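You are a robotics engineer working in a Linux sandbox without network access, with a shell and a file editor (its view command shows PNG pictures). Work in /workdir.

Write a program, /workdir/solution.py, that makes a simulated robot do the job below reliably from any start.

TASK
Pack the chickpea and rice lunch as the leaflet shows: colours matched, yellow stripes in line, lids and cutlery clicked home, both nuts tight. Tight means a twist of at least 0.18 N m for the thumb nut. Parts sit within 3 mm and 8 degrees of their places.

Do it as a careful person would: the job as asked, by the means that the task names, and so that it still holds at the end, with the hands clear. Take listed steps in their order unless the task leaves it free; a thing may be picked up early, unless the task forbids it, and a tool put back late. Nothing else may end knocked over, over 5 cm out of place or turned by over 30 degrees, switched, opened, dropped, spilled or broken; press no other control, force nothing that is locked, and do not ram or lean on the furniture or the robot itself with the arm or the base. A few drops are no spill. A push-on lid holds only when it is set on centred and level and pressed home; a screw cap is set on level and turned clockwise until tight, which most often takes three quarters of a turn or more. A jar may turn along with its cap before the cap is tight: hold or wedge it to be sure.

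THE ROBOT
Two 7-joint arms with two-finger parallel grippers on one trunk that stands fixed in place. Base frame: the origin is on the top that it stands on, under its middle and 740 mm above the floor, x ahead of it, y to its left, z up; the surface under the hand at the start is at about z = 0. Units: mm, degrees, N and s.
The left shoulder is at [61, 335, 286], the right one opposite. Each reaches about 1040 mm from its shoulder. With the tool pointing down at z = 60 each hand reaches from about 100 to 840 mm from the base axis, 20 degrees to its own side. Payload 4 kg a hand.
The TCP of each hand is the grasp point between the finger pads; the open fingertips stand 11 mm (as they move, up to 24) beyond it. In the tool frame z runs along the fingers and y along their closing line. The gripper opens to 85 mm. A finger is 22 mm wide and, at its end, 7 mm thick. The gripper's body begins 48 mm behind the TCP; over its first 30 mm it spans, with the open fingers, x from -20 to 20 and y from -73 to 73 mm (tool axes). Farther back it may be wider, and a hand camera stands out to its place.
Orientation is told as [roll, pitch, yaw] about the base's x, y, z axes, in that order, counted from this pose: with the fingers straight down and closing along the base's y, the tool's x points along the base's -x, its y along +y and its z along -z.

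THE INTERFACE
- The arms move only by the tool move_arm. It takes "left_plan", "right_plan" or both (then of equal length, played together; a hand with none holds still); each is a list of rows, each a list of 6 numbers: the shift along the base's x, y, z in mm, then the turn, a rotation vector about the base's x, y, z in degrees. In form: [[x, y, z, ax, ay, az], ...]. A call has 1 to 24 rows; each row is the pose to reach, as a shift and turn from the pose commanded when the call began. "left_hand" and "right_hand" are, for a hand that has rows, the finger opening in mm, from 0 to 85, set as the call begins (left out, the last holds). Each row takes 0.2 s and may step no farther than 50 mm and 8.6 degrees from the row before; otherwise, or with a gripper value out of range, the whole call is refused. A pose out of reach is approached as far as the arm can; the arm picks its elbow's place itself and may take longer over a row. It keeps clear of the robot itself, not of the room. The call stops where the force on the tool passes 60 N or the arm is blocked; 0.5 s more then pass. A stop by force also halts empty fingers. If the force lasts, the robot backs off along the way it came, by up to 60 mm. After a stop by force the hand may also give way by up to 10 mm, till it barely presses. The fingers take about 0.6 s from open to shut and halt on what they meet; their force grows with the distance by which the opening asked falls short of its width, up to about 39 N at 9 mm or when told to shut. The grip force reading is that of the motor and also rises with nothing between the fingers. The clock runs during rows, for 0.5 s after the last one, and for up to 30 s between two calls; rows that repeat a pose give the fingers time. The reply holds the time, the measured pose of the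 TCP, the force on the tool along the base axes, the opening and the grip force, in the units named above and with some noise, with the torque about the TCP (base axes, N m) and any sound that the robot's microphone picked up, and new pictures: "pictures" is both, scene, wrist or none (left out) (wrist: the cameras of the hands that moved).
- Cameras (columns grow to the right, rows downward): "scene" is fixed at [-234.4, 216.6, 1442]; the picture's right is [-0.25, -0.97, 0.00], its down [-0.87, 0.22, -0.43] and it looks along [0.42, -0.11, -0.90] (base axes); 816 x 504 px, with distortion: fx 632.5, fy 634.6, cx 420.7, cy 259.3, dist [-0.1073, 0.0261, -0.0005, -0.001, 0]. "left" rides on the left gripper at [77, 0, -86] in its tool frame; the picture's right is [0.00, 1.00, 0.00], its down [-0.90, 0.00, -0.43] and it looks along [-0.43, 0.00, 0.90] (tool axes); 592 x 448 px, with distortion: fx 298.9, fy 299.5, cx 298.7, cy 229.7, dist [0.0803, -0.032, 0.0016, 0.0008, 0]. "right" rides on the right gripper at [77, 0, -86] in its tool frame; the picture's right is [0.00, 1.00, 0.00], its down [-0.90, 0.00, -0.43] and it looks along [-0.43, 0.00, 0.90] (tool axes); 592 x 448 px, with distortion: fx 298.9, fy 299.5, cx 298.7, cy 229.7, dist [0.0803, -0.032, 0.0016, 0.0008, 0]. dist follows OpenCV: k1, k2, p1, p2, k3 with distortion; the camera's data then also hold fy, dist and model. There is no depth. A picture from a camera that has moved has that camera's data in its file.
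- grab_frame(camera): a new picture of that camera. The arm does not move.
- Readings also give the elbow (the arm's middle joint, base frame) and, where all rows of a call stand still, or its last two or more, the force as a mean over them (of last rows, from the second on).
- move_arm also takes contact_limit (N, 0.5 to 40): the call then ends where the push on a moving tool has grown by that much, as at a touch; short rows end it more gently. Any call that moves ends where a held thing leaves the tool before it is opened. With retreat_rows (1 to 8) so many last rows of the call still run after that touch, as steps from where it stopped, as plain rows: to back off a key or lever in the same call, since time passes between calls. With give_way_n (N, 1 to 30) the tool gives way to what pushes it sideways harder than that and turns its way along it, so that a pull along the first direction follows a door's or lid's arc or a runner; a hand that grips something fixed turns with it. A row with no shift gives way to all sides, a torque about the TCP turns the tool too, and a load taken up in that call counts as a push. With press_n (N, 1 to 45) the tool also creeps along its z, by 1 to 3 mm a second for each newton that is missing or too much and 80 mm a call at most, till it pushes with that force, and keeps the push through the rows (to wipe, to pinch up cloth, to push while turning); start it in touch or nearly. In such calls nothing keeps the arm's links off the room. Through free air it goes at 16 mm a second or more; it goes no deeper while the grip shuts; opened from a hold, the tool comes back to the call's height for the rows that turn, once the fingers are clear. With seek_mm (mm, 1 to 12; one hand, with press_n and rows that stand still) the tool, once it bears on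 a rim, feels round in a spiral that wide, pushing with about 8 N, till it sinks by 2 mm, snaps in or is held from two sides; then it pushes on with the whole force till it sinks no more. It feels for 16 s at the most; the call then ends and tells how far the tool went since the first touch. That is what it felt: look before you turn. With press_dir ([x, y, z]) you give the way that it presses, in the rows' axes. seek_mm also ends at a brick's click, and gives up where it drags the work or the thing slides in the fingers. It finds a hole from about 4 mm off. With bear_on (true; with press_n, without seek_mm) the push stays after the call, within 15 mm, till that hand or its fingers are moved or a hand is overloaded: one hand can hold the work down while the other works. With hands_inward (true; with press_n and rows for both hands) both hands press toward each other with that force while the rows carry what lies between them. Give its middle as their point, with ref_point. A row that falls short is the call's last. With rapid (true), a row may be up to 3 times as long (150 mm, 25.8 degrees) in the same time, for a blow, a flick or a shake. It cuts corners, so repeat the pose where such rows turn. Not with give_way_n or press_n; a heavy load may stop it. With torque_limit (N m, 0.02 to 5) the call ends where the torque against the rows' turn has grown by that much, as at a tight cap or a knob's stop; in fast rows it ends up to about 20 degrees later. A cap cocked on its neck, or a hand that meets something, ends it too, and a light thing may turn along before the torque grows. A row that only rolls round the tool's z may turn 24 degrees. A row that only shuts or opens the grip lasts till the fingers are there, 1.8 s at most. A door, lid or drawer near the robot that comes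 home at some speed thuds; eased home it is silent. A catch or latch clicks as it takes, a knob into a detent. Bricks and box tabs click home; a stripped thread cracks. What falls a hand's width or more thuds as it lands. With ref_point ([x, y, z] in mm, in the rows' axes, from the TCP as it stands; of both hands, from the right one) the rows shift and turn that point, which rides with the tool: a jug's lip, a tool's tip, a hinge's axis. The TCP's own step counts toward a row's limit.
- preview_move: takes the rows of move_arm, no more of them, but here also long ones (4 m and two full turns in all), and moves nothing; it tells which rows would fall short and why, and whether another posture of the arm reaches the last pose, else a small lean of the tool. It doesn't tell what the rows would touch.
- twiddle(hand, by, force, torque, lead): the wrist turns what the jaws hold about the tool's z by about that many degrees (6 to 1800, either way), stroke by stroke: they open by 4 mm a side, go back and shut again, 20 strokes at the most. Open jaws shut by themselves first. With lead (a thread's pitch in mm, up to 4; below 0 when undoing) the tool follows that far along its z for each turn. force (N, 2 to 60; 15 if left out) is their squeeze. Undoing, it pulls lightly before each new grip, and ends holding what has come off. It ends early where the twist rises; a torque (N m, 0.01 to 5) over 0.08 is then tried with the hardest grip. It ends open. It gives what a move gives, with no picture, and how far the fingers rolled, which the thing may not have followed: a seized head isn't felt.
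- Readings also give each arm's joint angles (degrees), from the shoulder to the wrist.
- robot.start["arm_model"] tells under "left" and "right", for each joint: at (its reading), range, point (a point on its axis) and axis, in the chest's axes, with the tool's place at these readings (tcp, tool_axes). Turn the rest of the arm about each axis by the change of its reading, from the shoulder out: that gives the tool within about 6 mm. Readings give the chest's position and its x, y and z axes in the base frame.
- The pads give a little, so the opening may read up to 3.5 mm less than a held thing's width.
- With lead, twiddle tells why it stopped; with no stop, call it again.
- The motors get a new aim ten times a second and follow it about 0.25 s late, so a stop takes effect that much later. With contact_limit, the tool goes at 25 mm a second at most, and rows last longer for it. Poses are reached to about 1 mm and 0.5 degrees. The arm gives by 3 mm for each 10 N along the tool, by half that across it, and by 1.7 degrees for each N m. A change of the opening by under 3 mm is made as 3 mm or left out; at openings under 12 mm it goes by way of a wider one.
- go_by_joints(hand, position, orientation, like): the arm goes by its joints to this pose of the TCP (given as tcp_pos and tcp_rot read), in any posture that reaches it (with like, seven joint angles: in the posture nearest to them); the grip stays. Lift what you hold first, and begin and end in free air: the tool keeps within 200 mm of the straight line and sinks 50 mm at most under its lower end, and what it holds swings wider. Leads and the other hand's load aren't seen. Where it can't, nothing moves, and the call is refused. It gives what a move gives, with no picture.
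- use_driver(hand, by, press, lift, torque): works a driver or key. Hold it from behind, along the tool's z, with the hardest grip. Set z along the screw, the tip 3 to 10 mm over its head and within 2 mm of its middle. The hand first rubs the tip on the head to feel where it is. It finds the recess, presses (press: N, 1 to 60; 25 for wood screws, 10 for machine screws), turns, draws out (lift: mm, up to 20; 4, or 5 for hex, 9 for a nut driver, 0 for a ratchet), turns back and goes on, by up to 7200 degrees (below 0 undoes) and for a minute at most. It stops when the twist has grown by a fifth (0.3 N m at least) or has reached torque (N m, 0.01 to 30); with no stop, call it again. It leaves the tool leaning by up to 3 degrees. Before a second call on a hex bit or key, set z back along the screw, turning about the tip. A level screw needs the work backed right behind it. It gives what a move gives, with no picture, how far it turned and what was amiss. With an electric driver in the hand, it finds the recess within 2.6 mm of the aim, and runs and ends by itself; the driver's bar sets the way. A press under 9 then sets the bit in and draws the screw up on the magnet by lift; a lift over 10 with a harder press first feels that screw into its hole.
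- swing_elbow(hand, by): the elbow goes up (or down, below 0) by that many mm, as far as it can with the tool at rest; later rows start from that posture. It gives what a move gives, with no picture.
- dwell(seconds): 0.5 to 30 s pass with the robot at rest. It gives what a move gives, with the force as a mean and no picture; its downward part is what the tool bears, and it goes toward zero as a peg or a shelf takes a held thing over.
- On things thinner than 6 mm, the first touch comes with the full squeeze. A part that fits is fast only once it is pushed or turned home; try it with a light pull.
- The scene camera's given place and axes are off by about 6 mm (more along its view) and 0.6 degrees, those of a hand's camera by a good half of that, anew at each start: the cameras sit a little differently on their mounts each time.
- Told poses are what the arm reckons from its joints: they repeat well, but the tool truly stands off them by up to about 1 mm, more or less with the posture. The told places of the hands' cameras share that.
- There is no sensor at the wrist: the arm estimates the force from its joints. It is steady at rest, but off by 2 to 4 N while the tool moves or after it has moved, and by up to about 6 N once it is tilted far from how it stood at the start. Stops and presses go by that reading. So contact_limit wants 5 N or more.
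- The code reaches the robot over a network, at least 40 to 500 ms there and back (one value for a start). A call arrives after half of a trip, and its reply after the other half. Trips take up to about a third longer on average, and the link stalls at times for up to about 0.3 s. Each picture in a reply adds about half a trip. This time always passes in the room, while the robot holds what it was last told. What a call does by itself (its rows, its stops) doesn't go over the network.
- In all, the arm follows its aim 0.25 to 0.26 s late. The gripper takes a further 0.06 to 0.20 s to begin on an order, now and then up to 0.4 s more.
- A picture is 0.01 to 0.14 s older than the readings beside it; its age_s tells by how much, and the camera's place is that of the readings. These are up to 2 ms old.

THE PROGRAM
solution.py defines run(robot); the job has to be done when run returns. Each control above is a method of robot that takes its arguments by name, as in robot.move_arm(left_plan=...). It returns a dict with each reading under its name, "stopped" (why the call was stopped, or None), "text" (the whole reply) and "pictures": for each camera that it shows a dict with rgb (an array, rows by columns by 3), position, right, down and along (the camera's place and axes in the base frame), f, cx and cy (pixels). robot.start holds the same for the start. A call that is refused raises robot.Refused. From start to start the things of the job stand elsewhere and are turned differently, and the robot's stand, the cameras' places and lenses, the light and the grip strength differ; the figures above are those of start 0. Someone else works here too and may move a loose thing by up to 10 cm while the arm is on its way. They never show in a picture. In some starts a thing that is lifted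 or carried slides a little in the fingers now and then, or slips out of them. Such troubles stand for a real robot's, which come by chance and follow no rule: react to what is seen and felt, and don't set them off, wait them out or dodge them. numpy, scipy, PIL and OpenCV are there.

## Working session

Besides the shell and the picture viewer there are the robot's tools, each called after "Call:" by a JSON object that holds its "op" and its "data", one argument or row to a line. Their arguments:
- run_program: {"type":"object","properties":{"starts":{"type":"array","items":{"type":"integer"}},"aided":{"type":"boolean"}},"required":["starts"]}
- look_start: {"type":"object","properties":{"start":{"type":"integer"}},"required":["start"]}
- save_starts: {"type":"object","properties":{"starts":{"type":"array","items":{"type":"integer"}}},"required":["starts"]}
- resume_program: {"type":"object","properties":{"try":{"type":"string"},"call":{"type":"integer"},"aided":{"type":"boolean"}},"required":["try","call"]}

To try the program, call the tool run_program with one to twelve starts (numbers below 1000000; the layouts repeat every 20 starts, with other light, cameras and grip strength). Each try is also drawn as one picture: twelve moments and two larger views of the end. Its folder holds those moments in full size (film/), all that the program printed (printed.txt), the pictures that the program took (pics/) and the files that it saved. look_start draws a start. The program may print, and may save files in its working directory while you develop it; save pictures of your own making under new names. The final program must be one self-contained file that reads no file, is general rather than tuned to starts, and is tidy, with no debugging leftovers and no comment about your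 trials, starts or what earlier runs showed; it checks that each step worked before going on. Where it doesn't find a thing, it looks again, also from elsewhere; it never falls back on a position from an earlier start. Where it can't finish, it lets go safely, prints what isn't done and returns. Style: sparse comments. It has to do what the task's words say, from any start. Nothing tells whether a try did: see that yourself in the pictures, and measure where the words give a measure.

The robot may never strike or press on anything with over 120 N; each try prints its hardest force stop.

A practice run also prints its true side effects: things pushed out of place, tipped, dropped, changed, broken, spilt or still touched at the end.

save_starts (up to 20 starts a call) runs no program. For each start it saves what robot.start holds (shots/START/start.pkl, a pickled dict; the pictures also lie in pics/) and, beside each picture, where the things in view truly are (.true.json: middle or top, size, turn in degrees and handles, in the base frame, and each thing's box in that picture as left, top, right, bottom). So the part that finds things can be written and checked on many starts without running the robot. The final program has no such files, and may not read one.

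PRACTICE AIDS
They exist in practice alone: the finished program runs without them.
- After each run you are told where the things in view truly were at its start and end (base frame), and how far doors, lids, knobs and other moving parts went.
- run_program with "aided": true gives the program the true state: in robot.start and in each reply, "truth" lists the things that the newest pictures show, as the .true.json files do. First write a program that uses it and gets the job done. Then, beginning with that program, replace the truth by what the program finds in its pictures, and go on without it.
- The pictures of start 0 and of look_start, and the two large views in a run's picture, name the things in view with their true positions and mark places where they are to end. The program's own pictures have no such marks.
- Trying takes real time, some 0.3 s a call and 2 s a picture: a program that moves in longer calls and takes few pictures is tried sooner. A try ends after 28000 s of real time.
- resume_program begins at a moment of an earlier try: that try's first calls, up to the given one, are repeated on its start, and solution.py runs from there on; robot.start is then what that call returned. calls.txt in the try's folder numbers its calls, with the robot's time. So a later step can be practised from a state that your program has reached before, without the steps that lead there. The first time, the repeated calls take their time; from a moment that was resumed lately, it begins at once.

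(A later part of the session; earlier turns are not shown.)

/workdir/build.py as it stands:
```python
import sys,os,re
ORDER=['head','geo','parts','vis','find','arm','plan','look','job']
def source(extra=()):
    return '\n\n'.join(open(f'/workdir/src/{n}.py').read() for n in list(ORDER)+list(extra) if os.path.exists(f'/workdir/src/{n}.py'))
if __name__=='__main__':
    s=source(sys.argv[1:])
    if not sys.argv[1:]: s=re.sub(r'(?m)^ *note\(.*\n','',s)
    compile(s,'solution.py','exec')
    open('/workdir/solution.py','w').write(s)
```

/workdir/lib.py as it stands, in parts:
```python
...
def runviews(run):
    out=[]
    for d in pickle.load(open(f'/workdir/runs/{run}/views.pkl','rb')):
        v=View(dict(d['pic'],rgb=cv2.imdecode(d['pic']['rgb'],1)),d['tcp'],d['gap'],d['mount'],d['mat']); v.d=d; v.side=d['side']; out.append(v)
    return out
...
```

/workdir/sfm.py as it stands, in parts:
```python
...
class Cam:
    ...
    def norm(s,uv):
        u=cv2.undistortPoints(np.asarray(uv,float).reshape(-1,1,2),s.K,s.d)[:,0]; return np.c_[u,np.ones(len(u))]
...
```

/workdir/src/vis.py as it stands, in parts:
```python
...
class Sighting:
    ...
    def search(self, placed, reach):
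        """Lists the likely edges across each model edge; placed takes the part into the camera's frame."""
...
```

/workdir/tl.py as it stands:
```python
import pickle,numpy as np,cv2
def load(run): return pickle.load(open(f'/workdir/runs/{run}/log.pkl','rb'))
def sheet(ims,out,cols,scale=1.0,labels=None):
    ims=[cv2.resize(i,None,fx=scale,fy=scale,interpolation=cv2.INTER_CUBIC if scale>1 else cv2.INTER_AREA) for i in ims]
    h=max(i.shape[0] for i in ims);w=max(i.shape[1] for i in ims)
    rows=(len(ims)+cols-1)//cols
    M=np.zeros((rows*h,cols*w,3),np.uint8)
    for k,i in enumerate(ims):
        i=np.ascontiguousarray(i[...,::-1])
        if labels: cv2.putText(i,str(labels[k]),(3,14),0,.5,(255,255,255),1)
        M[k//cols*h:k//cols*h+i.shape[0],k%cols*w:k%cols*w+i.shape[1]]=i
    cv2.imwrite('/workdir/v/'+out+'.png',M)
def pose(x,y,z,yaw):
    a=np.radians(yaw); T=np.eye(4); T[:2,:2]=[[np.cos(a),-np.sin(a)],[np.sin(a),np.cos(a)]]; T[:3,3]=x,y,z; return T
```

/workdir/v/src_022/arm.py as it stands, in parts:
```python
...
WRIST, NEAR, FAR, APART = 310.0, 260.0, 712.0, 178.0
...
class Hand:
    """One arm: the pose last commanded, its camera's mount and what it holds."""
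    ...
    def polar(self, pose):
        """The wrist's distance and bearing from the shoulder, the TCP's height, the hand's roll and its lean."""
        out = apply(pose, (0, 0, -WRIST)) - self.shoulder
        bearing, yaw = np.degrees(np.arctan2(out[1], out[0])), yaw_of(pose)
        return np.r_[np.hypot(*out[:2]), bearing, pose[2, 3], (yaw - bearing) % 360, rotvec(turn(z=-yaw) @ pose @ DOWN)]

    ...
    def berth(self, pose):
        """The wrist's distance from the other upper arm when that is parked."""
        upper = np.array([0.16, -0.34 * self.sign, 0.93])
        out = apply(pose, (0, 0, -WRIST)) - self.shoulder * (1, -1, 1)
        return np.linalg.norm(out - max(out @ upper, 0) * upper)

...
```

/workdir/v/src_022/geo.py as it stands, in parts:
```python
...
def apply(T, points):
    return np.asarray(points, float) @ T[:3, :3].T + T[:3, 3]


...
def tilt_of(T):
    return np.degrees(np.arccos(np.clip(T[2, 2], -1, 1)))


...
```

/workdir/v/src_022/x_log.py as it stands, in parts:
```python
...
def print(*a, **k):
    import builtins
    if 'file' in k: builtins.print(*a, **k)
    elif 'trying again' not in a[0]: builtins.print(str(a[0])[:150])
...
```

```bash
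cd /workdir; cat src/x_reach.py src/x_log.py src/x_fault.py; cat lib.py; cat t7.py; cat sm.sh
```

```text
def run(robot):
    import pickle
    J = Packer(robot); rng = np.random.default_rng(int(abs(robot.start['left_tcp_pos'][1]) * 10)); out = []
    for hand in J.hands[::-1]:
        hand.unwind(); hand.follow(hand.route(hand.park, lambda p: p[2, 3] > 320), 85)
    for hand in J.hands:
        for own in (0, 1):
            s = hand.sign if own else -hand.sign
            J.travel(hand, hand.from_polar(hand.polar(tool(400, 200 * s, 330, hand.polar(tool(400, 200 * s, 330, 0))[1] + 180))))
            n = 0
            while n < 450:
                d, lean = rng.uniform(0, 360), 45 * rng.uniform() ** 0.7
                x, y, z = rng.uniform(120, 280), s * rng.uniform(0, 520), rng.choice([35, 90, 150])
                pose = shift(x, y, z) @ twist(degrees=(lean * np.cos(np.radians(d)), lean * np.sin(np.radians(d)), 0)) @ turn(z=rng.uniform(0, 360)) @ DOWN
                span = np.linalg.norm(apply(pose, (0, 0, -WRIST)) - hand.shoulder)
                if not 240 < span < 725 or abs(hand.polar(pose)[3] - 180) > 160 or hand.berth(pose) < 160: continue
                if not own and hand.berth(pose) > 290 or own and span > 400: continue
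                if min(so.clearance(at, apply(pose, hand_skin(60))).min() for so, at in J.fixtures) < 2: continue
                path = hand.route(pose, lambda p: p[2, 3] > min(170, z + 100)); n += 1
                picks = np.unique(np.linspace(1, len(path) - 1, 24).round().astype(int))
                try: text = robot.preview_move(**{f'{hand.side}_plan': hand.rows([path[k] for k in picks])})['text']
                except robot.Refused as e: text = 'refused ' + str(e)
                out.append((hand.side, own, pose, [path[k] for k in picks], text))
            other = J.hands[hand is J.hands[0]]
            print(hand.side, own, other.read('elbow'), other.read('joint angles'))
    pickle.dump(out, open('reach.pkl', 'wb'))
import pickle, re, traceback
_LOG = open('log.txt', 'w'); _VIEWS = []
def _f(w):
    if isinstance(w, np.ndarray) and w.shape == (4, 4):
        r = rotvec(w @ DOWN if w[2, 2] < 0 else w)
        return '[%.1f %.1f %.1f y%.1f t%.1f]' % (*w[:3, 3], yaw_of(w), min(tilt_of(w), 180 - tilt_of(w)))
    if isinstance(w, np.ndarray): return '(' + ' '.join('%.2f' % v for v in w.ravel()) + ')'
    if isinstance(w, (float, np.floating)): return '%.2f' % w
    return str(w)
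def note(*words):
    print(' '.join(_f(w) for w in words), file=_LOG, flush=True)
class Spy:
    def __init__(s, robot): s.r = robot; s.start = robot.start; s.Refused = robot.Refused; s.n = 0; s.calls = open('replies.txt', 'w')
    def __getattr__(s, name):
        f = getattr(s.r, name)
        def call(**k):
            s.n += 1; r = f(**k)
            o = {a: b for a, b in k.items() if not a.endswith('_plan')}
            print(s.n, name, o, '=>', r.get('text'), file=s.calls, flush=True)
            m = re.findall(r'(?im)^.*(?:sound|heard|click|thud|crack).*$', r.get('text', ''))
            if (r.get('stopped') and 'as much as was asked' not in r['stopped']) or m: note('  call', s.n, name, str(r.get('stopped'))[:110], [x[-120:] for x in m])
            s.last = r
            return r
        return call
_view = Hand.view
def _logged_view(self):
    v = _view(self)
    ok, jpg = cv2.imencode('.png', self.reply['pictures'][self.side]['rgb'])
    pic = dict(self.reply['pictures'][self.side], rgb=jpg)
    _VIEWS.append(dict(side=self.side, pic=pic, tcp=self.pose[:3, 3].copy(), gap=self.read('finger_gap'), mount=self.mount.copy(), mat=v.mat, call=self.robot.n,
                       load=self.load and self.load.name, hold=self.hold, parts=[(p.name, p.pose, p in _JOB[0].packed) for p in _JOB[0].parts] if _JOB else None))
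    note('  view', len(_VIEWS) - 1, 'call', self.robot.n, self.side, self.pose, self.pose[:3, 3] - self.aim[:3, 3], [round(j) for j in self.read('joint angles')])
    return v
Hand.view = _logged_view
_JOB = []
def _finish():
    pickle.dump(_VIEWS, open('views.pkl', 'wb'))
_run = run
_Packer = Packer
class Packer(_Packer):
    def __init__(s, robot):
        super().__init__(robot); _JOB.append(s)
def print(*a, **k):
    import builtins
    if 'file' in k: builtins.print(*a, **k)
    elif 'trying again' not in a[0]: builtins.print(str(a[0])[:150])
def run(robot):
    import time; t0 = time.process_time()
    try: _run(Spy(robot))
    except Exception:
        note(traceback.format_exc()); print('CRASH', traceback.format_exc()[-300:])
    note('cpu', time.process_time() - t0)
    _finish()
_P2 = Packer
class Packer(_P2):
    done = set()
    def lower(s, hand, seat):
        if hand.load.kind in CUTLERY and 'c' not in s.done:
            s.done.add('c'); note('FAULT hold'); hand.hold = hand.hold @ shift(x=3.8 if hand.load.kind == 'fork' else -3.8)
        return super().lower(hand, seat)
    def fetch(s, parts):
        if parts[0].kind == 'pot' and len(parts) == 4 and 'r' not in s.done:
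            s.done.add('r'); note('FAULT blocked')
            parts.sort(key=lambda a: min(distance(a.pose, p.pose) - p.radius for p in s.standing(a) if p not in s.packed))
            return False
        return super().fetch(parts)
import build,os
def note(*a): pass
for _n in build.ORDER:
    _f=f'/workdir/src/{_n}.py'
    if os.path.exists(_f): exec(compile(open(_f).read(),_f,'exec'))
from tl import load,sheet
import pickle,time
np.set_printoptions(precision=2,suppress=True,linewidth=170)
def oldviews(L):
    M={'left':np.zeros(6),'right':np.zeros(6)}; out=[]
    for t,c,r in L:
        if t=='truth': continue
        p=r['pictures'][c]; A=np.stack([p['right'],p['down'],p['along']],1)@CAMERA[:3,:3].T
        v=View(p,p['position']-A@CAMERA[:3,3],85,M[c],(.18,.32,4.8)); v.tag=t; v.side=c; out.append(v)
    return out,M
def draw(view,items,S=3,box=None,pad=25,hand=False):
    im=cv2.resize(view.rgb.astype(np.uint8),None,fx=S,fy=S,interpolation=cv2.INTER_CUBIC); U=[]
    for part,pose,obs in items:
        s=Sighting(view,part,pose,obs)
        if not s.expected: continue
        pl=inv(view.pose)@pose; s.search(pl,3); sup=s.support(pl); U.append(s.start)
        for u,k in zip(s.start,sup): cv2.circle(im,tuple(np.round(((u+.5)*S-.5)*8).astype(int)),10,(255*(1-k),255*k,255*(1-k)),-1,cv2.LINE_AA,3)
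    if hand:
        for s in gripper(view.gap)[:-3]:
            u=view.project(apply(view.tool,s.skin(3))); cv2.polylines(im,[cv2.convexHull(np.round((u+.5)*S).astype(np.int32))],True,(0,255,255),1)
    if box is None and U and not hand:
        U=np.vstack(U); lo=np.maximum(U.min(0)-pad,0); hi=U.max(0)+pad; box=[*lo,*hi]
    if box is not None:
        b=(np.array(box)*S).astype(int); im=im[b[1]:b[3],b[0]:b[2]]
    return im
def fitsize(im,w,h):
    s=min(w/im.shape[1],h/im.shape[0]); return cv2.resize(im,None,fx=s,fy=s,interpolation=cv2.INTER_AREA if s<1 else cv2.INTER_CUBIC)
import json,glob
def surveyviews(st):
    if os.path.exists(f'/workdir/runs/006_start{st}'):
        M={'left':np.zeros(6),'right':np.zeros(6)}; V=[]
        for s,p,tcp,gap in pickle.load(open(f'/workdir/runs/006_start{st}/survey.pkl','rb')):
            v=View(p,tcp,gap,M[s],(.18,.32,4.8)); v.side=s; V.append(v)
        return V,M
    V,M=oldviews(load(f'004_start{st}')); return [v for v in V if v.tag=='survey'],M
TN={'deep lunch tier':'deep','shallow lunch tier':'shallow','lunch box cover':'cover','rice tub':'white tub','chickpea tub':'red tub','rice tub lid':'white lid','chickpea tub lid':'red lid','cilantro pot':'green pot','lemon pot':'yellow pot','yogurt pot':'blue pot','chili pot':'orange pot','lunch spoon':'spoon','lunch fork':'fork','thumb nut':'nut',**{f'{c} pot cap':f'{c} cap' for c in RINGS}}
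def truth(st):
    T={}
    for f in glob.glob(f'/workdir/shots/{st%20}/pics/*.true.json'):
        for t in json.load(open(f))['things']: T[TN.get(t['name'],t['name'])]=t
    return T
def runviews(run):
    out=[]
    for d in pickle.load(open(f'/workdir/runs/{run}/views.pkl','rb')):
        v=View(dict(d['pic'],rgb=cv2.imdecode(d['pic']['rgb'],1)),d['tcp'],d['gap'],d['mount'],d['mat']); v.d=d; v.side=d['side']; out.append(v)
    return out
def state_of(v):
    K=kit(); packed=[]
    for p,(n,pose,pk) in zip(K,v.d['parts']):
        p.pose=pose
        if pk: packed.append(p)
    load=next((p for p in K if p.name==v.d['load'] and p.pose is None),None)
    return K,packed,load
def overlay(v,S=2,box=None):
    K,packed,load=state_of(v); items=[]; obs=[]
    if load: items.append((load,v.tool@v.d['hold'],[])); obs=[(s,v.tool@v.d['hold']) for s in load.solids]
    if packed[0].pose is not None: items.append((Assembly(packed),packed[0].pose,obs))
    items+=[(p,p.pose,obs) for p in K if p not in packed and p.pose is not None and distance(p.pose,v.tool)<200]
    return draw(v,items,S,box or [0,0,592,448])
def measures(run):
    """(name, view ids, old line) for every measure event"""
    import re
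    out=[]; ids=[]
    for l in open(f'/workdir/runs/{run}/log.txt'):
        if l.startswith('  view'): ids.append(int(l.split()[1]))
        elif l.startswith('measure'): out.append((l[8:l.index(' [')],ids[-2:],l.strip()))
    return out
from lib import *
import sys
from multiprocessing import Pool
class R: 
    start=pickle.load(open('shots/0/start.pkl','rb'))
def one(st):
    V,M=surveyviews(st); J=Packer(R); J.ground=Ground(Chart(V)); J.fixtures+=J.ground.leaflet; t0=time.time()
    for p,(n,pose) in zip(J.parts,pickle.load(open(f'v/found{st}.pkl','rb'))): p.pose=pose if tilt_of(pose)>5 else levelled(pose,MAT if pose[2,3]>1 else 0)
    out=[]
    for kinds in STEPS:
        while parts:=[p for p in J.loose() if p.kind in kinds]:
            (cost,hand,grip,seat),part=min(((J.choose(p,J.hands),p) for p in parts),key=lambda c:c[0][0])
            if cost>2.5: out.append(f"{part.name}:{cost:.1f}"+(f"{hand.side[0]}{180-tilt_of(grip):.0f}" if hand else "")+f"{np.round(part.pose[:2,3]).astype(int)}")
            J.busy=hand; part.pose=(seat or J.seats(part)[0]).pose; J.packed.append(part)
    return f"{st} {time.time()-t0:.0f}s "+' '.join(out)
if __name__=='__main__':
    for r in Pool(4).imap(one,list(map(int,sys.argv[1:])) or range(20)): print(r,flush=True)
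for d in runs/$1_*; do echo "## $d $(tail -1 $d/calls.txt | cut -d' ' -f1-3) $(grep -c '^  view' $d/log.txt) views, $(grep -c RESULT $d/log.txt) results, $(grep -c '^  hop' $d/log.txt) hops, $(grep ^cpu $d/log.txt)"; awk '/^=====/{c=$2" "$3} /TROUBLE|FAULT|make room|gone|put down|Error|find box|located|thud|crack|passed its|held thing/{print "   ["c"] "$0}' $d/log.txt | cut -c1-170 | head -${2:-14}; done
```

```bash
cd /workdir; cat > t16.py <<'EOF'
from lib import *
import re, collections
class R: 
    start=pickle.load(open('shots/0/start.pkl','rb'))
H={s:Hand(R,s) for s in ('left','right')}
D=[]
for st in (3,4): D+=pickle.load(open(f'runs/024_start{st}/reach.pkl','rb'))
c=collections.Counter(re.sub(r'[-\d.]+','#',d[4])[:260] for d in D)
for k,v in c.most_common(14): print(v,k)
EOF
python3 t16.py
```

```text
3477 every row is in reach
16 left hand would fall short: row #, # (row #: the arm would meet the robot's body; short by # mm and # degrees; no clear posture reaches the last pose from here; it does with the tool turned by [#, #, #] degrees about the base axes)
12 left hand would fall short: row #, # (row #: the arm would meet the other arm; short by # mm and # degrees; no clear posture reaches the last pose from here; it does with the tool turned by [#, #, #] degrees about the base axes)
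12 right hand would fall short: row #, # (row #: the arm would meet the other arm; short by # mm and # degrees; no clear posture reaches the last pose from here; it does with the tool turned by [#, #, #] degrees about the base axes)
11 right hand would fall short: row # (row #: the arm would meet the robot's body; short by # mm and # degrees; no clear posture reaches the last pose from here; it does with the tool turned by [#, #, #] degrees about the base axes)
9 left hand would fall short: row # (row #: the arm would meet the robot's body; short by # mm and # degrees; another posture of the arm reaches the last pose)
7 right hand would fall short: row # (row #: the arm would meet the robot's body; short by # mm and # degrees; another posture of the arm reaches the last pose)
6 left hand would fall short: row # (row #: the arm would meet the robot's body; short by # mm and # degrees; no clear posture reaches the last pose from here; it does with the tool turned by [#, #, #] degrees about the base axes)
6 right hand would fall short: row #, # (row #: the arm would meet the robot's body; short by # mm and # degrees; no clear posture reaches the last pose from here; it does with the tool turned by [#, #, #] degrees about the base axes)
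4 left hand would fall short: row # (row #: the arm would meet the other arm; short by # mm and # degrees; another posture of the arm reaches the last pose)
3 right hand would fall short: row #, #, #, # (row #: the arm would meet the robot's body; short by # mm and # degrees; another posture of the arm reaches the last pose)
3 right hand would fall short: row # (row #: the arm would meet the other arm; short by # mm and # degrees; another posture of the arm reaches the last pose)
2 left hand would fall short: row #, #, # (row #: the arm would meet the other arm; short by # mm and # degrees; no clear posture reaches the last pose from here; it does with the tool turned by [#, #, #] degrees about the base axes)
2 left hand would fall short: row # (row #: the arm would meet the other arm; short by # mm and # degrees; no clear posture reaches the last pose from here; it does with the tool turned by [#, #, #] degrees about the base axes)
```

```bash
cd /workdir; cat >> t16.py <<'EOF'
print()
rows=[]
for side,own,pose,path,text in D:
    h=H[side]; w=apply(pose,(0,0,-WRIST))
    kind='ok' if 'every' in text else 'body' if 'body' in text else 'arm' if 'other arm' in text else 'x'
    m=re.search(r'short by ([\d.]+) mm and ([\d.]+)',text)
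    rows.append((side,own,kind,w,h.berth(pose),np.linalg.norm(w-h.shoulder),pose,m and m.groups(),text))
for own in (0,1):
  print('own',own,collections.Counter(r[2] for r in rows if r[1]==own))
for r in rows:
    if r[2]!='ok': 
        s=H[r[0]].sign
        print(r[0][0],r[1],r[2],(r[3]*(1,s,1)).round(),'berth %.0f span %.0f'%(r[4],r[5]),(r[6][:3,3]*(1,s,1)).round(),'tilt %.0f roll %.0f'%(180-tilt_of(r[6]),H[r[0]].polar(r[6])[3]),r[7],re.search(r'row [\d, ]+',r[8]).group(0)[4:], 'P' if 'another posture' in r[8] else '')
EOF
python3 t16.py | tail -n +15 | sort -k3,3 -k2,2 | cut -c1-150 | awk 'NR%2==0' | head -70
```

```text
own 0 Counter({'ok': 1708, 'arm': 48, 'body': 38, 'x': 6})
l 0 arm [  -4. -166.  420.] berth 218 span 523 [ 135. -227.  150.] tilt 29 roll 87 ('9.0', '3.0') 17, 18  
l 0 arm [  71. -131.  328.] berth 209 span 468 [ 188. -292.   90.] tilt 40 roll 228 ('7.0', '3.0') 14, 15  
l 0 arm [ -13. -164.  383.] berth 209 span 514 [ 178. -236.  150.] tilt 41 roll 303 ('12.0', '8.0') 14, 15, 16, 17, 18, 19  P
l 0 arm [ 102. -218.  454.] berth 169 span 579 [ 128. -274.  150.] tilt 12 roll 284 ('14.0', '5.0') 14, 15, 16  
l 0 arm [ 157. -141.  380.] berth 233 span 494 [ 170. -349.  150.] tilt 42 roll 279 ('4.0', '3.0') 13, 14  P
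l 0 arm [ 179. -160.  372.] berth 225 span 516 [ 161. -287.   90.] tilt 24 roll 24 ('15.0', '5.0') 21, 22  
l 0 arm [ 180. -245.  398.] berth 162 span 603 [ 152. -259.   90.] tilt 6 roll 48 ('6.0', '3.0') 18, 19  
l 0 arm [ 193. -243.  334.] berth 165 span 595 [ 120. -208.   35.] tilt 15 roll 170 ('8.0', '1.0') 9  P
l 0 arm [ 238. -333.  358.] berth 167 span 695 [ 159. -467.   90.] tilt 30 roll 257 ('4.0', '1.0') 11  P
l 0 arm [ 245. -255.  434.] berth 207 span 635 [ 123. -228.  150.] tilt 24 roll 44 ('20.0', '9.0') 18, 19  
l 0 arm [ 262. -262.  329.] berth 213 span 631 [ 169. -291.   35.] tilt 18 roll 161 ('9.0', '1.0') 7  P
l 0 arm [ 293. -320.  374.] berth 221 span 701 [ 170. -314.   90.] tilt 23 roll 169 ('14.0', '2.0') 7, 8  
l 0 arm [126. -97. 406.] berth 271 span 453 [ 143. -272.  150.] tilt 34 roll 222 ('8.0', '2.0') 10, 11, 12  
r 0 arm [  39. -194.  419.] berth 181 span 546 [ 173. -269.  150.] tilt 30 roll 29 ('3.0', '5.0') 15, 16, 17, 18, 19, 20, 21  
r 0 arm [  76. -104.  381.] berth 250 span 449 [ 184. -280.  150.] tilt 42 roll 33 ('4.0', '7.0') 15, 16, 17  P
r 0 arm [  86. -199.  437.] berth 180 span 555 [ 167. -283.  150.] tilt 22 roll 43 ('6.0', '8.0') 17, 18, 19, 20  
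r 0 arm [ -61. -117.  323.] berth 252 span 470 [ 137. -166.   90.] tilt 41 roll 75 ('10.0', '3.0') 15, 16, 17, 18  P
r 0 arm [ 109. -175.  304.] berth 168 span 513 [ 197. -302.   35.] tilt 30 roll 176 ('10.0', '2.0') 12, 13  P
r 0 arm [ 135. -128.  267.] berth 221 span 469 [ 145. -333.   35.] tilt 42 roll 57 ('10.0', '6.0') 14, 15, 16, 17, 18  
r 0 arm [ 196. -257.  392.] berth 164 span 616 [ 172. -322.   90.] tilt 13 roll 319 ('14.0', '5.0') 19, 20  
r 0 arm [ 218. -293.  315.] berth 161 span 648 [ 140. -401.   35.] tilt 26 roll 116 ('24.0', '4.0') 10, 11  
r 0 arm [ 234. -317.  296.] berth 171 span 675 [ 199. -482.   35.] tilt 33 roll 318 ('13.0', '2.0') 19, 20  P
r 0 arm [ 266. -252.  375.] berth 222 span 628 [ 170. -325.   90.] tilt 23 roll 196 ('16.0', '2.0') 7, 8  
r 0 arm [ 288. -295.  409.] berth 223 span 680 [ 125. -242.  150.] tilt 33 roll 163 ('23.0', '2.0') 8, 9  
l 0 body [  23. -104.  268.] berth 235 span 441 [ 189. -222.   35.] tilt 41 roll 281 ('60.0', '0.0') 17  P
l 0 body [  70. -117.  258.] berth 220 span 453 [ 262. -214.   35.] tilt 44 roll 280 ('60.0', '0.0') 15  P
l 0 body [ -10. -101.  392.] berth 266 span 455 [ 163. -187.  150.] tilt 39 roll 322 ('11.0', '0.0') 20  P
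l 0 body [ 147. -182.  325.] berth 180 span 526 [ 174. -289.   35.] tilt 21 roll 203 ('9.0', '1.0') 11, 12  
l 0 body [ 205. -176.  327.] berth 218 span 533 [ 180. -374.   90.] tilt 40 roll 147 ('11.0', '2.0') 11, 12  
l 0 body [ 234. -173.  356.] berth 244 span 541 [ 154. -310.   90.] tilt 31 roll 137 ('8.0', '1.0') 9, 10  
l 0 body [ 267. -264.  268.] berth 218 span 633 [ 122. -408.   35.] tilt 41 roll 257 ('31.0', '6.0') 11, 12  
l 0 body [ 307. -217.  406.] berth 276 span 616 [ 139. -267.  150.] tilt 34 roll 45 ('6.0', '2.0') 18, 19  
l 0 body [ 48. -98. 294.] berth 238 span 433 [ 150. -235.   35.] tilt 33 roll 323 ('48.0', '0.0') 20  P
l 0 body [-38. -90. 289.] berth 265 span 436 [132. -41.  35.] tilt 35 roll 71 ('82.0', '0.0') 21  
l 0 body [154. -89. 280.] berth 263 span 434 [ 155. -279.   35.] tilt 38 roll 31 ('6.0', '1.0') 20, 21  
r 0 body [  -8. -135.  321.] berth 214 span 476 [ 196. -165.   90.] tilt 42 roll 37 ('79.0', '0.0') 20  P
r 0 body [ -13. -123.  268.] berth 226 span 464 [ 185. -170.   35.] tilt 41 roll 61 ('34.0', '0.0') 19  P
r 0 body [ 194. -164.  399.] berth 235 span 528 [ 185. -348.  150.] tilt 37 roll 203 ('7.0', '1.0') 11, 12  
r 0 body [ 20. -69. 311.] berth 270 span 407 [158. -34.  35.] tilt 27 roll 24 ('9.0', '0.0') 22  P
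r 0 body [ 231. -126.  333.] berth 273 span 493 [ 149. -300.   90.] tilt 38 roll 218 ('12.0', '2.0') 11, 12  
r 0 body [ 247. -157.  285.] berth 257 span 526 [ 153. -315.   35.] tilt 36 roll 217 ('16.0', '3.0') 10, 11  
r 0 body [ 273. -335.  387.] berth 197 span 710 [ 125. -470.  150.] tilt 40 roll 68 ('36.0', '7.0') 14, 15, 16, 17  P
r 0 body [ 285. -159.  337.] berth 288 span 545 [ 145. -284.   90.] tilt 37 roll 184 ('9.0', '1.0') 10, 11  
l 1 body [  3.  -1. 284.] berth 339 span 341 [187.   1.  35.] tilt 37 roll 113 ('24.0', '0.0') 24  
l 1 body [ 20.  -0. 260.] berth 338 span 338 [226.  54.  35.] tilt 43 roll 337 ('82.0', '0.0') 24  P
l 1 body [-38.  20. 297.] berth 369 span 330 [128.  35.  35.] tilt 32 roll 198 ('8.0', '2.0') 23, 24  
l 1 body [-46.  45. 398.] berth 410 span 329 [140.  43. 150.] tilt 37 roll 248 ('10.0', '0.0') 24  
l 1 body [313. 344. 360.] berth 728 span 263 [160. 337.  90.] tilt 29 roll 291 ('11.0', '4.0') 15, 16  
l 1 body [317. 501. 381.] berth 879 span 319 [152. 376. 150.] tilt 42 roll 59 ('3.0', '0.0') 23, 24  
l 1 body [345. 316. 378.] berth 716 span 300 [147. 384. 150.] tilt 43 roll 336 ('7.0', '2.0') 21, 22  
r 1 body [ 61. -21. 285.] berth 314 span 356 [243.   5.  35.] tilt 36 roll 26 ('48.0', '0.0') 24  P
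r 1 body [-35.  41. 267.] berth 388 span 310 [140. 147.  35.] tilt 42 roll 230 ('93.0', '4.0') 24  
r 1 body [-78. -26. 370.] berth 349 span 396 [136.  21. 150.] tilt 45 roll 252 ('18.0', '9.0') 22, 23, 24  
r 1 body [137. 580. 407.] berth 927 span 284 [133. 408. 150.] tilt 34 roll 115 ('25.0', '6.0') 24  
r 1 body [185. 140. 374.] berth 499 span 248 [187. 354. 150.] tilt 44 roll 43 ('24.0', '0.0') 20  
r 1 body [241. 532. 292.] berth 886 span 267 [147. 387.  35.] tilt 34 roll 123 ('5.0', '3.0') 23, 24  
r 1 body [252. 224. 394.] berth 601 span 245 [140. 381. 150.] tilt 38 roll 166 ('21.0', '0.0') 10  
l 0 x [ 279. -339.  312.] berth 211 span 709 [ 216. -133.   90.] tilt 44 roll 149 ('7.0', '5.0') 10, 11, 12  P
r 0 x [ 292. -330.  316.] berth 224 span 705 [ 222. -130.   90.] tilt 43 roll 254 ('5.0', '3.0') 11, 12, 13  P
r 0 x [ 326. -320.  387.] berth 252 span 714 [ 245. -137.  150.] tilt 40 roll 215 ('20.0', '9.0') 9, 10  
l 1 x [147. 107. 327.] berth 452 span 247 [250. 123.  35.] tilt 20 roll 298 ('21.0', '0.0') 22  P
r 1 x [ 77. 130. 419.] berth 484 span 246 [218. 188. 150.] tilt 30 roll 37 ('7.0', '0.0') 24  P
```

```bash
cd /workdir; for s in 54 65 53; do echo "### $s"; grep -n "TROUBLE\|=====" runs/023_start$s/log.txt | tail -32 | cut -c1-130 | head -22; grep "fall short" runs/023_start$s/replies.txt | cut -c1-260 | head -8; done
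```

```text
### 54
349:===== nut 1.18 right [0.0 0.0 27.2 y-60.0 t0.0] True
375:===== nut 15.72 right [9.4 -5.4 30.4 y150.0 t40.0] False
376:TROUBLE the right arm cannot get there
377:===== nut 16.04 right [7.6 -7.6 30.4 y135.0 t40.0] False
378:TROUBLE the right arm cannot get there
379:===== nut 16.61 right [5.4 -9.4 30.4 y120.0 t40.0] False
383:TROUBLE the right arm cannot lift the nut like this
384:===== nut 16.46 right [9.4 -5.4 30.4 y150.0 t40.0] False
385:TROUBLE the right arm cannot get there
386:===== nut 16.79 right [7.6 -7.6 30.4 y135.0 t40.0] False
387:TROUBLE the right arm cannot get there
388:===== nut 17.36 right [5.4 -9.4 30.4 y120.0 t40.0] False
392:TROUBLE the right arm cannot lift the nut like this
393:===== nut 17.60 right [2.8 -10.4 30.4 y105.0 t40.0] False
394:TROUBLE the right arm cannot get there
395:===== nut 19.10 right [2.8 -10.4 30.4 y105.0 t40.0] False
396:TROUBLE the right arm cannot get there
398:TROUBLE the right arm cannot get there
399:TROUBLE the right arm cannot get there
400:TROUBLE the right arm cannot get there
401:TROUBLE the right arm cannot get there
402:TROUBLE the right arm cannot get there
527 preview_move {} => right hand would fall short: row 16, 17 (row 16: the arm would meet the other arm; short by 19.0 mm and 2.0 degrees; no clear posture reaches the last pose from here; it does with the tool turned by [6.0, 13.0, 4.0] degrees about the bas
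528 preview_move {} => right hand would fall short: row 17, 18 (row 17: the arm would meet the other arm; short by 13.0 mm and 3.0 degrees; no clear posture reaches the last pose from here; it does with the tool turned by [-2.0, 13.0, 7.0] degrees about the ba
536 preview_move {} => right hand would fall short: row 2, 3 (row 2: the arm would meet the other arm; short by 11.0 mm and 6.0 degrees; no clear posture reaches the last pose from here; it does with the tool turned by [-2.0, 12.0, 8.0] degrees about the base 
537 preview_move {} => right hand would fall short: row 1, 2, 3, 4, 5, 6 (row 1: the arm would meet the other arm; short by 208.0 mm and 0.0 degrees; no clear posture reaches the last pose from here; it does with the tool turned by [6.0, 13.0, 4.0] degrees abo
538 preview_move {} => right hand would fall short: row 2, 3, 4 (row 2: the arm would meet the other arm; short by 30.0 mm and 6.0 degrees; no clear posture reaches the last pose from here; it does with the tool turned by [-2.0, 13.0, 7.0] degrees about the ba
546 preview_move {} => right hand would fall short: row 2, 3 (row 2: the arm would meet the other arm; short by 12.0 mm and 6.0 degrees; no clear posture reaches the last pose from here; it does with the tool turned by [-2.0, 12.0, 8.0] degrees about the base 
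547 preview_move {} => right hand would fall short: row 1, 2, 3, 4, 5, 6, 7 (row 1: the arm would meet the other arm; short by 187.0 mm and 0.0 degrees; another posture of the arm reaches the last pose)
548 preview_move {} => right hand would fall short: row 1, 2, 3, 4, 5, 6, 7 (row 1: the arm would meet the other arm; short by 187.0 mm and 0.0 degrees; another posture of the arm reaches the last pose)
### 65
172:===== green pot 0.48 left [0.0 0.0 34.9 y15.0 t0.0] True
193:===== orange pot 2.74 right [6.8 -3.9 33.6 y-30.0 t20.0] True
214:===== blue pot 4.30 left [5.5 5.5 33.6 y-135.0 t20.0] True
235:===== green cap 0.30 left [0.0 0.0 24.2 y90.0 t0.0] True
258:===== blue cap 0.42 left [0.0 0.0 24.6 y15.0 t0.0] True
281:===== orange cap 1.44 left [-1.0 -1.8 26.2 y60.0 t10.0] True
304:===== yellow cap 2.05 left [-0.0 -2.1 26.0 y90.0 t10.0] True
326:===== cover 0.04 left [0.0 0.0 44.5 y180.0 t0.0] True
348:===== nut 0.28 left [0.0 0.0 27.0 y15.0 t0.0] True
375:===== nut 16.51 right [10.4 -2.8 30.4 y165.0 t40.0] False
383:===== nut 11.67 right [5.9 -3.4 31.3 y150.0 t30.0] False
384:TROUBLE the right arm cannot get there
385:===== nut 12.39 right [6.6 -1.8 31.3 y165.0 t30.0] False
386:TROUBLE the right arm cannot get there
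387:===== nut 12.61 right [7.6 -7.6 30.1 y135.0 t40.0] False
389:TROUBLE the nut is not where it was
393:===== nut 13.22 right [9.4 -5.4 30.4 y-30.0 t40.0] False
401:===== nut 11.90 right [5.9 -3.4 31.3 y150.0 t30.0] False
402:TROUBLE the right arm cannot get there
403:===== nut 12.50 right [6.6 -1.8 31.3 y165.0 t30.0] False
404:TROUBLE the right arm cannot get there
405:===== nut 12.84 right [7.6 -7.6 30.4 y-45.0 t40.0] False
551 preview_move {} => right hand would fall short: row 24 (row 24: the arm would meet the other arm; short by 169.0 mm and 1.0 degrees; no clear posture reaches the last pose from here; it does with the tool turned by [-3.0, 14.0, 5.0] degrees about the base 
552 preview_move {} => right hand would fall short: row 22 (row 22: the arm would meet the other arm; short by 22.0 mm and 0.0 degrees; no clear posture reaches the last pose from here)
571 preview_move {} => right hand would fall short: row 24 (row 24: the arm would meet the other arm; short by 167.0 mm and 0.0 degrees; no clear posture reaches the last pose from here; it does with the tool turned by [-3.0, 14.0, 5.0] degrees about the base 
572 preview_move {} => right hand would fall short: row 22 (row 22: the arm would meet the other arm; short by 73.0 mm and 0.0 degrees; no clear posture reaches the last pose from here; it does with the tool turned by [4.0, 14.0, 1.0] degrees about the base ax
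584 preview_move {} => right hand would fall short: row 24 (row 24: the arm would meet the other arm; short by 168.0 mm and 1.0 degrees; no clear posture reaches the last pose from here; it does with the tool turned by [-4.0, 14.0, 5.0] degrees about the base 
585 preview_move {} => right hand would fall short: row 24 (row 24: the arm would meet the other arm; short by 67.0 mm and 0.0 degrees; no clear posture reaches the last pose from here; it does with the tool turned by [0.0, 14.0, 5.0] degrees about the base ax
596 preview_move {} => right hand would fall short: row 24 (row 24: the arm would meet the other arm; short by 168.0 mm and 0.0 degrees; no clear posture reaches the last pose from here; it does with the tool turned by [-3.0, 14.0, 5.0] degrees about the base 
597 preview_move {} => right hand would fall short: row 22 (row 22: the arm would meet the other arm; short by 72.0 mm and 0.0 degrees; no clear posture reaches the last pose from here; it does with the tool turned by [4.0, 14.0, 1.0] degrees about the base ax
### 53
488:TROUBLE the left arm cannot get there
489:===== spoon 3.65 right [-23.0 0.0 28.3 y-0.0 t0.0] True
490:TROUBLE the right arm cannot get there
491:===== spoon 4.12 right [-20.3 0.0 30.6 y-0.0 t20.0] True
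493:TROUBLE the right arm cannot get there
494:===== spoon 4.62 left [-24.7 0.0 29.8 y180.0 t10.0] True
496:TROUBLE the left arm cannot get there
497:===== spoon 5.98 right [-20.3 0.0 30.6 y-0.0 t20.0] True
499:TROUBLE the right arm cannot get there
500:===== spoon 7.54 right [-20.3 -0.0 30.6 y180.0 t20.0] True
501:TROUBLE the right arm cannot get there
502:===== spoon 7.87 left [-16.0 -0.0 30.5 y180.0 t30.0] True
503:TROUBLE the left arm cannot get there
504:===== spoon 9.17 left [-16.0 -0.0 30.5 y180.0 t30.0] True
505:TROUBLE the left arm cannot get there
506:===== spoon 9.24 right [-20.3 -0.0 30.6 y180.0 t20.0] True
507:TROUBLE the right arm cannot get there
508:===== spoon 13.60 right [-25.7 0.0 30.6 y-0.0 t20.0] False
512:TROUBLE the fingers met something at the spoon
514:TROUBLE the right arm cannot get there
516:TROUBLE the right arm cannot get there
518:TROUBLE the right arm cannot get there
704 preview_move {} => right hand would fall short: row 1 (row 1: the arm would meet the robot's body; short by 30.0 mm and 0.0 degrees; no clear posture reaches the last pose from here; it does with the tool turned by [0.0, 15.0, 1.0] degrees about the base a
712 preview_move {} => left hand would fall short: row 2, 3, 4, 5 (row 2: the arm would meet the robot's body; short by 8.0 mm and 0.0 degrees; no clear posture reaches the last pose from here; it does with the tool turned by [-11.0, 1.0, -10.0] degrees about 
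716 preview_move {} => right hand would fall short: row 24 (row 24: the arm would meet the robot's body; short by 27.0 mm and 4.0 degrees; no clear posture reaches the last pose from here; it does with the tool turned by [0.0, 15.0, 1.0] degrees about the base
721 preview_move {} => right hand would fall short: row 4, 5 (row 4: the arm would meet the robot's body; short by 18.0 mm and 0.0 degrees; no clear posture reaches the last pose from here; it does with the tool turned by [-3.0, 14.0, 5.0] degrees about the ba
729 preview_move {} => left hand would fall short: row 2, 3, 4, 5 (row 2: the arm would meet the robot's body; short by 11.0 mm and 0.0 degrees; no clear posture reaches the last pose from here; it does with the tool turned by [-11.0, 1.0, -10.0] degrees about
738 preview_move {} => right hand would fall short: row 3, 4, 5 (row 3: the arm would meet the robot's body; short by 18.0 mm and 0.0 degrees; no clear posture reaches the last pose from here; it does with the tool turned by [-3.0, 14.0, 5.0] degrees about the
739 preview_move {} => right hand would fall short: row 4, 5, 6, 7, 8, 9, 10, 11, 12, 13, 14, 15, 16, 17, 18, 19, 20, 21, 22, 23, 24 (row 4: the arm would meet the robot's body; short by 6.0 mm and 2.0 degrees; no clear posture reaches the last pose from here;
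743 preview_move {} => left hand would fall short: row 24 (row 24: the arm would meet the robot's body; short by 4.0 mm and 1.0 degrees; no clear posture reaches the last pose from here; it does with the tool turned by [-11.0, 10.0, -2.0] degrees about the bas
```

```bash
cd /workdir; cat sv.py; grep -n "measure nut\|measure spoon" runs/023_start{54,65,53}/log.txt | cut -c1-200; grep -n "view" runs/023_start54/log.txt | sed -n '/^38[0-3]/p' | cut -c1-150;  grep -n "view" runs/023_start65/log.txt | awk -F: '$1>375 && $1<383' | cut -c1-150; grep -n "view" runs/023_start53/log.txt | awk -F: '$1>478' | cut -c1-150 | head -20
python3 - <<'EOF'
from lib import *
for st in range(20):
    F=pickle.load(open(f'v/found{st}.pkl','rb'))
    print(st,[(n,np.round(p[:3,3]).astype(int).tolist(),round(tilt_of(p)),np.round(p[:2,2],2).tolist()) for n,p in F if tilt_of(p)>9])
EOF
```

```text
from lib import *
import sys
V=runviews(sys.argv[1]); ids=[int(a) for a in sys.argv[2].split(',')]; mode=sys.argv[3] if len(sys.argv)>3 else 'o'
S=float(sys.argv[4]) if len(sys.argv)>4 else 1.5; box=[int(a) for a in sys.argv[5].split(',')] if len(sys.argv)>5 else [0,0,592,448]
ims=[overlay(V[i],S,box) if mode=='o' else cv2.resize(V[i].rgb.astype(np.uint8)[box[1]:box[3],box[0]:box[2]],None,fx=S,fy=S,interpolation=cv2.INTER_CUBIC) for i in ids]
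sheet(ims,'a',min(len(ims),max(1,int(1850/ims[0].shape[1]))),labels=ids)
runs/023_start54/log.txt:352:measure nut [339.0 303.4 6.0 y3.2 t2.1] 0.86 [339.3 303.0 6.0 y1.6 t0.0] 0.86 True
runs/023_start54/log.txt:382:measure nut [187.1 343.9 4.4 y1.0 t30.7] 0.76 [182.1 341.1 6.0 y4.6 t0.0] 0.43 False
runs/023_start54/log.txt:391:measure nut [187.2 344.1 4.5 y0.3 t30.8] 0.76 [182.2 344.4 -0.0 y0.5 t0.0] 0.43 False
runs/023_start65/log.txt:351:measure nut [348.3 -2.4 5.8 y-0.8 t2.1] 0.89 [348.6 -2.9 6.0 y0.2 t0.0] 0.88 True
runs/023_start65/log.txt:378:measure nut [187.5 353.7 3.8 y-1.9 t36.2] 0.84 [182.0 354.7 -0.0 y-5.4 t0.0] 0.60 False
runs/023_start65/log.txt:396:measure nut [186.5 353.6 3.3 y-2.0 t35.3] 0.85 [180.9 354.6 0.0 y-1.4 t0.0] 0.52 False
runs/023_start65/log.txt:408:measure nut [186.4 353.6 3.6 y-3.3 t35.1] 0.84 [180.2 354.3 6.0 y-2.6 t0.0] 0.55 False
runs/023_start65/log.txt:420:measure nut [186.4 354.0 3.7 y-1.7 t35.1] 0.84 [180.3 355.0 6.0 y-0.7 t0.0] 0.58 False
runs/023_start65/log.txt:432:measure nut [186.2 353.7 2.8 y-3.2 t35.1] 0.83 [179.9 354.2 6.0 y-2.1 t0.0] 0.54 False
runs/023_start53/log.txt:353:measure nut [366.9 36.0 6.0 y-3.2 t1.3] 0.85 [366.7 35.9 6.0 y-2.4 t0.0] 0.85 True
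runs/023_start53/log.txt:380:measure nut [389.0 373.4 6.5 y-3.1 t1.8] 0.89 [388.6 373.8 6.0 y-1.1 t0.0] 0.87 True
runs/023_start53/log.txt:484:measure spoon [184.9 57.2 8.4 y-94.4 t40.5] 0.75 [180.4 59.7 6.0 y-92.0 t0.0] 0.59 False
runs/023_start53/log.txt:511:measure spoon [184.2 56.5 1.8 y-92.7 t41.6] 0.58 [179.8 57.9 -0.0 y-92.1 t0.0] 0.45 False
380:  view 136 call 530 right [137.5 273.7 156.8 y125.1 t34.9] (0.26 -0.16 -0.12) [109, 35, 38, 107, -73, 20, -68]
381:  view 137 call 532 right [183.2 329.9 98.7 y125.7 t34.6] (-0.18 -0.25 -0.06) [99, 47, 33, 96, -80, 23, -60]
376:  view 136 call 543 right [121.6 279.8 332.6 y163.6 t13.1] (-0.14 0.32 -0.02) [80, 47, 8, 32, -20, 103, -95]
377:  view 137 call 545 right [175.9 299.1 269.7 y163.5 t12.9] (0.35 -0.02 -0.07) [75, 53, 8, 31, -19, 99, -90]
380:  view 138 call 547 right [171.1 265.7 341.9 y-170.5 t0.4] (-0.11 0.01 -0.05) [82, 45, 10, 32, -6, 103, -67]
381:  view 139 call 550 right [171.4 266.0 341.7 y-30.7 t0.1] (0.04 0.16 -0.15) [76, 46, -14, 32, 10, 103, 66]
482:  view 161 call 699 right [170.4 35.2 133.9 y-95.3 t27.8] (-0.05 0.30 -0.19) [110, 26, 19, 120, 32, 39, -32]
483:  view 162 call 701 right [172.6 88.5 99.0 y-92.7 t27.8] (-0.08 -0.22 -0.25) [107, 35, 19, 111, 28, 39, -27]
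487:  view 163 call 711 left [162.9 125.0 151.3 y85.6 t42.3] (0.25 -0.03 0.16) [90, 26, -26, 134, 45, 65, -63]
492:  view 164 call 719 right [173.6 32.1 128.7 y-94.8 t46.3] (-0.14 -0.02 0.11) [154, 49, 71, 142, 42, -4, -48]
495:  view 165 call 728 left [162.5 123.2 150.6 y85.6 t42.5] (0.28 -0.02 -0.03) [91, 26, -24, 134, 45, 65, -62]
498:  view 166 call 736 right [173.7 32.3 127.5 y-94.9 t46.1] (-0.18 0.07 -0.14) [63, 52, -66, 140, -87, -92, 78]
509:  view 167 call 752 right [153.0 37.4 149.8 y-94.6 t42.1] (0.22 -0.02 0.16) [68, 54, -58, 99, -122, -101, 113]
510:  view 168 call 755 right [165.6 93.7 161.2 y-94.2 t42.6] (0.01 0.31 -0.02) [92, 44, -12, 87, -140, -84, 141]
513:  view 169 call 763 right [183.4 56.6 269.2 y-177.6 t0.0] (-0.38 0.04 -0.40) [59, 16, -17, 95, -175, -69, 105]
515:  view 170 call 766 right [183.4 56.5 269.2 y-177.6 t0.0] (-0.38 -0.01 -0.40) [59, 16, -17, 95, -175, -69, 105]
517:  view 171 call 769 right [184.4 57.0 270.4 y-177.6 t0.0] (0.12 0.24 0.20) [59, 16, -17, 95, -175, -70, 105]
519:  view 172 call 772 right [184.4 57.0 270.5 y-177.6 t0.0] (0.12 0.24 0.25) [59, 16, -17, 95, -175, -70, 105]
521:  view 173 call 775 right [183.9 56.3 269.3 y-177.6 t0.0] (-0.13 -0.11 -0.35) [59, 16, -17, 95, -175, -69, 105]
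523:  view 174 call 778 right [184.0 56.2 270.5 y-177.6 t0.0] (-0.08 -0.16 0.25) [59, 16, -17, 95, -175, -69, 105]
525:  view 175 call 781 right [184.0 56.2 270.1 y-177.2 t0.3] (-0.08 -0.16 0.05) [59, 16, -17, 95, -175, -69, 106]
527:  view 176 call 784 right [184.0 56.2 270.1 y-177.2 t0.3] (-0.08 -0.16 0.05) [59, 16, -17, 95, -175, -69, 106]
529:  view 177 call 787 right [184.8 56.6 270.0 y-177.2 t0.3] (0.32 0.04 0.00) [59, 16, -17, 95, -175, -69, 106]
531:  view 178 call 790 right [184.7 56.7 270.0 y-177.7 t0.2] (0.27 0.09 0.00) [59, 17, -17, 95, -175, -70, 105]
533:  view 179 call 793 right [183.6 56.4 269.8 y-177.7 t0.2] (-0.28 -0.06 -0.10) [59, 17, -17, 95, -175, -70, 105]
535:  view 180 call 796 right [183.6 56.4 269.8 y-177.7 t0.2] (-0.28 -0.06 -0.10) [59, 17, -17, 95, -175, -70, 105]
0 [('orange cap', [186, -129, 4], 13, [-0.23, -0.0]), ('yellow cap', [181, -230, 3], 11, [-0.19, 0.0])]
1 [('blue pot', [180, -67, -5], 11, [-0.19, -0.02]), ('spoon', [207, 178, 8], 11, [0.01, -0.19]), ('nut', [184, 277, 8], 24, [-0.41, -0.04])]
2 [('blue cap', [198, -277, -2], 11, [-0.14, -0.14]), ('green cap', [178, -201, -1], 11, [-0.2, 0.01]), ('orange pot', [274, -293, -2], 12, [-0.01, -0.2]), ('spoon', [221, 189, 6], 17, [0.05, -0.29])]
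3 [('orange cap', [190, -82, 7], 14, [-0.24, 0.02]), ('orange pot', [185, 172, 3], 14, [-0.25, -0.0]), ('nut', [182, 105, 4], 18, [-0.3, 0.06])]
4 [('yellow cap', [272, -297, 8], 11, [-0.01, -0.19]), ('green cap', [181, -167, 10], 15, [-0.26, -0.01]), ('fork', [311, 132, 12], 12, [-0.2, -0.04])]
5 [('yellow cap', [332, -284, 3], 12, [-0.01, -0.21]), ('orange pot', [186, 217, 7], 12, [-0.2, -0.01]), ('blue pot', [183, -240, 3], 13, [-0.22, 0.02]), ('nut', [192, 350, 4], 33, [-0.52, 0.18])]
6 []
7 [('blue cap', [176, -58, 6], 10, [-0.17, 0.0])]
8 [('white lid', [175, 207, -6], 11, [-0.19, 0.02])]
9 [('blue cap', [178, -14, 1], 11, [-0.2, -0.0]), ('orange pot', [179, -157, 2], 13, [-0.23, -0.0])]
10 [('yellow cap', [190, -188, 9], 15, [-0.26, -0.0]), ('green pot', [178, 78, 3], 12, [-0.21, -0.01]), ('spoon', [218, 196, 7], 10, [-0.0, -0.17]), ('nut', [186, -27, 6], 24, [-0.39, -0.06])]
11 [('orange cap', [136, -134, 6], 16, [-0.27, 0.01]), ('orange pot', [133, 49, 2], 12, [-0.21, -0.01]), ('blue pot', [311, -252, 1], 12, [-0.0, 0.2]), ('spoon', [133, 200, 3], 9, [-0.16, 0.0])]
12 [('orange cap', [181, -160, 7], 11, [-0.19, -0.0]), ('blue pot', [302, -290, 3], 9, [-0.0, -0.16])]
13 []
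14 [('orange cap', [304, -292, 4], 10, [-0.01, -0.16]), ('green cap', [192, -263, 5], 12, [-0.2, -0.05]), ('blue pot', [255, -207, 2], 11, [0.16, 0.11]), ('green pot', [193, -125, 7], 19, [-0.33, 0.01]), ('fork', [316, 143, 8], 10, [-0.18, -0.02]), ('nut', [186, 346, 3], 29, [-0.49, 0.02])]
15 [('red tub', [191, 138, 6], 10, [-0.17, -0.01]), ('orange cap', [190, -184, -3], 15, [-0.26, -0.0]), ('yellow cap', [178, -261, -5], 10, [-0.18, 0.0]), ('orange pot', [196, -391, -4], 15, [-0.02, -0.26]), ('yellow pot', [294, -383, -3], 19, [-0.01, -0.32])]
16 [('red tub', [190, 415, 2], 9, [-0.16, 0.03]), ('yellow cap', [237, -339, 5], 12, [-0.01, -0.21])]
17 [('orange pot', [184, -55, 3], 16, [-0.28, -0.0]), ('spoon', [187, 184, 5], 10, [0.15, -0.08])]
18 [('yellow cap', [294, -292, 3], 10, [-0.01, -0.16]), ('orange pot', [178, -70, 3], 13, [-0.22, -0.0]), ('nut', [180, 89, 3], 18, [-0.32, 0.04])]
19 [('red lid', [180, 190, -2], 10, [-0.15, 0.06]), ('blue pot', [184, -163, -4], 19, [-0.33, -0.06]), ('green pot', [194, -38, 3], 12, [-0.14, -0.15])]
```

```bash
cd /workdir; python3 - <<'EOF'
from lib import *
ims=[]
for run,ids in (('023_start54',(136,137)),('023_start65',(136,137)),('023_start53',(161,162))):
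    V=runviews(run)
    for i in ids: ims.append(V[i].rgb.astype(np.uint8))
sheet(ims,'a',3)
EOF
```

```text
(no output)
```

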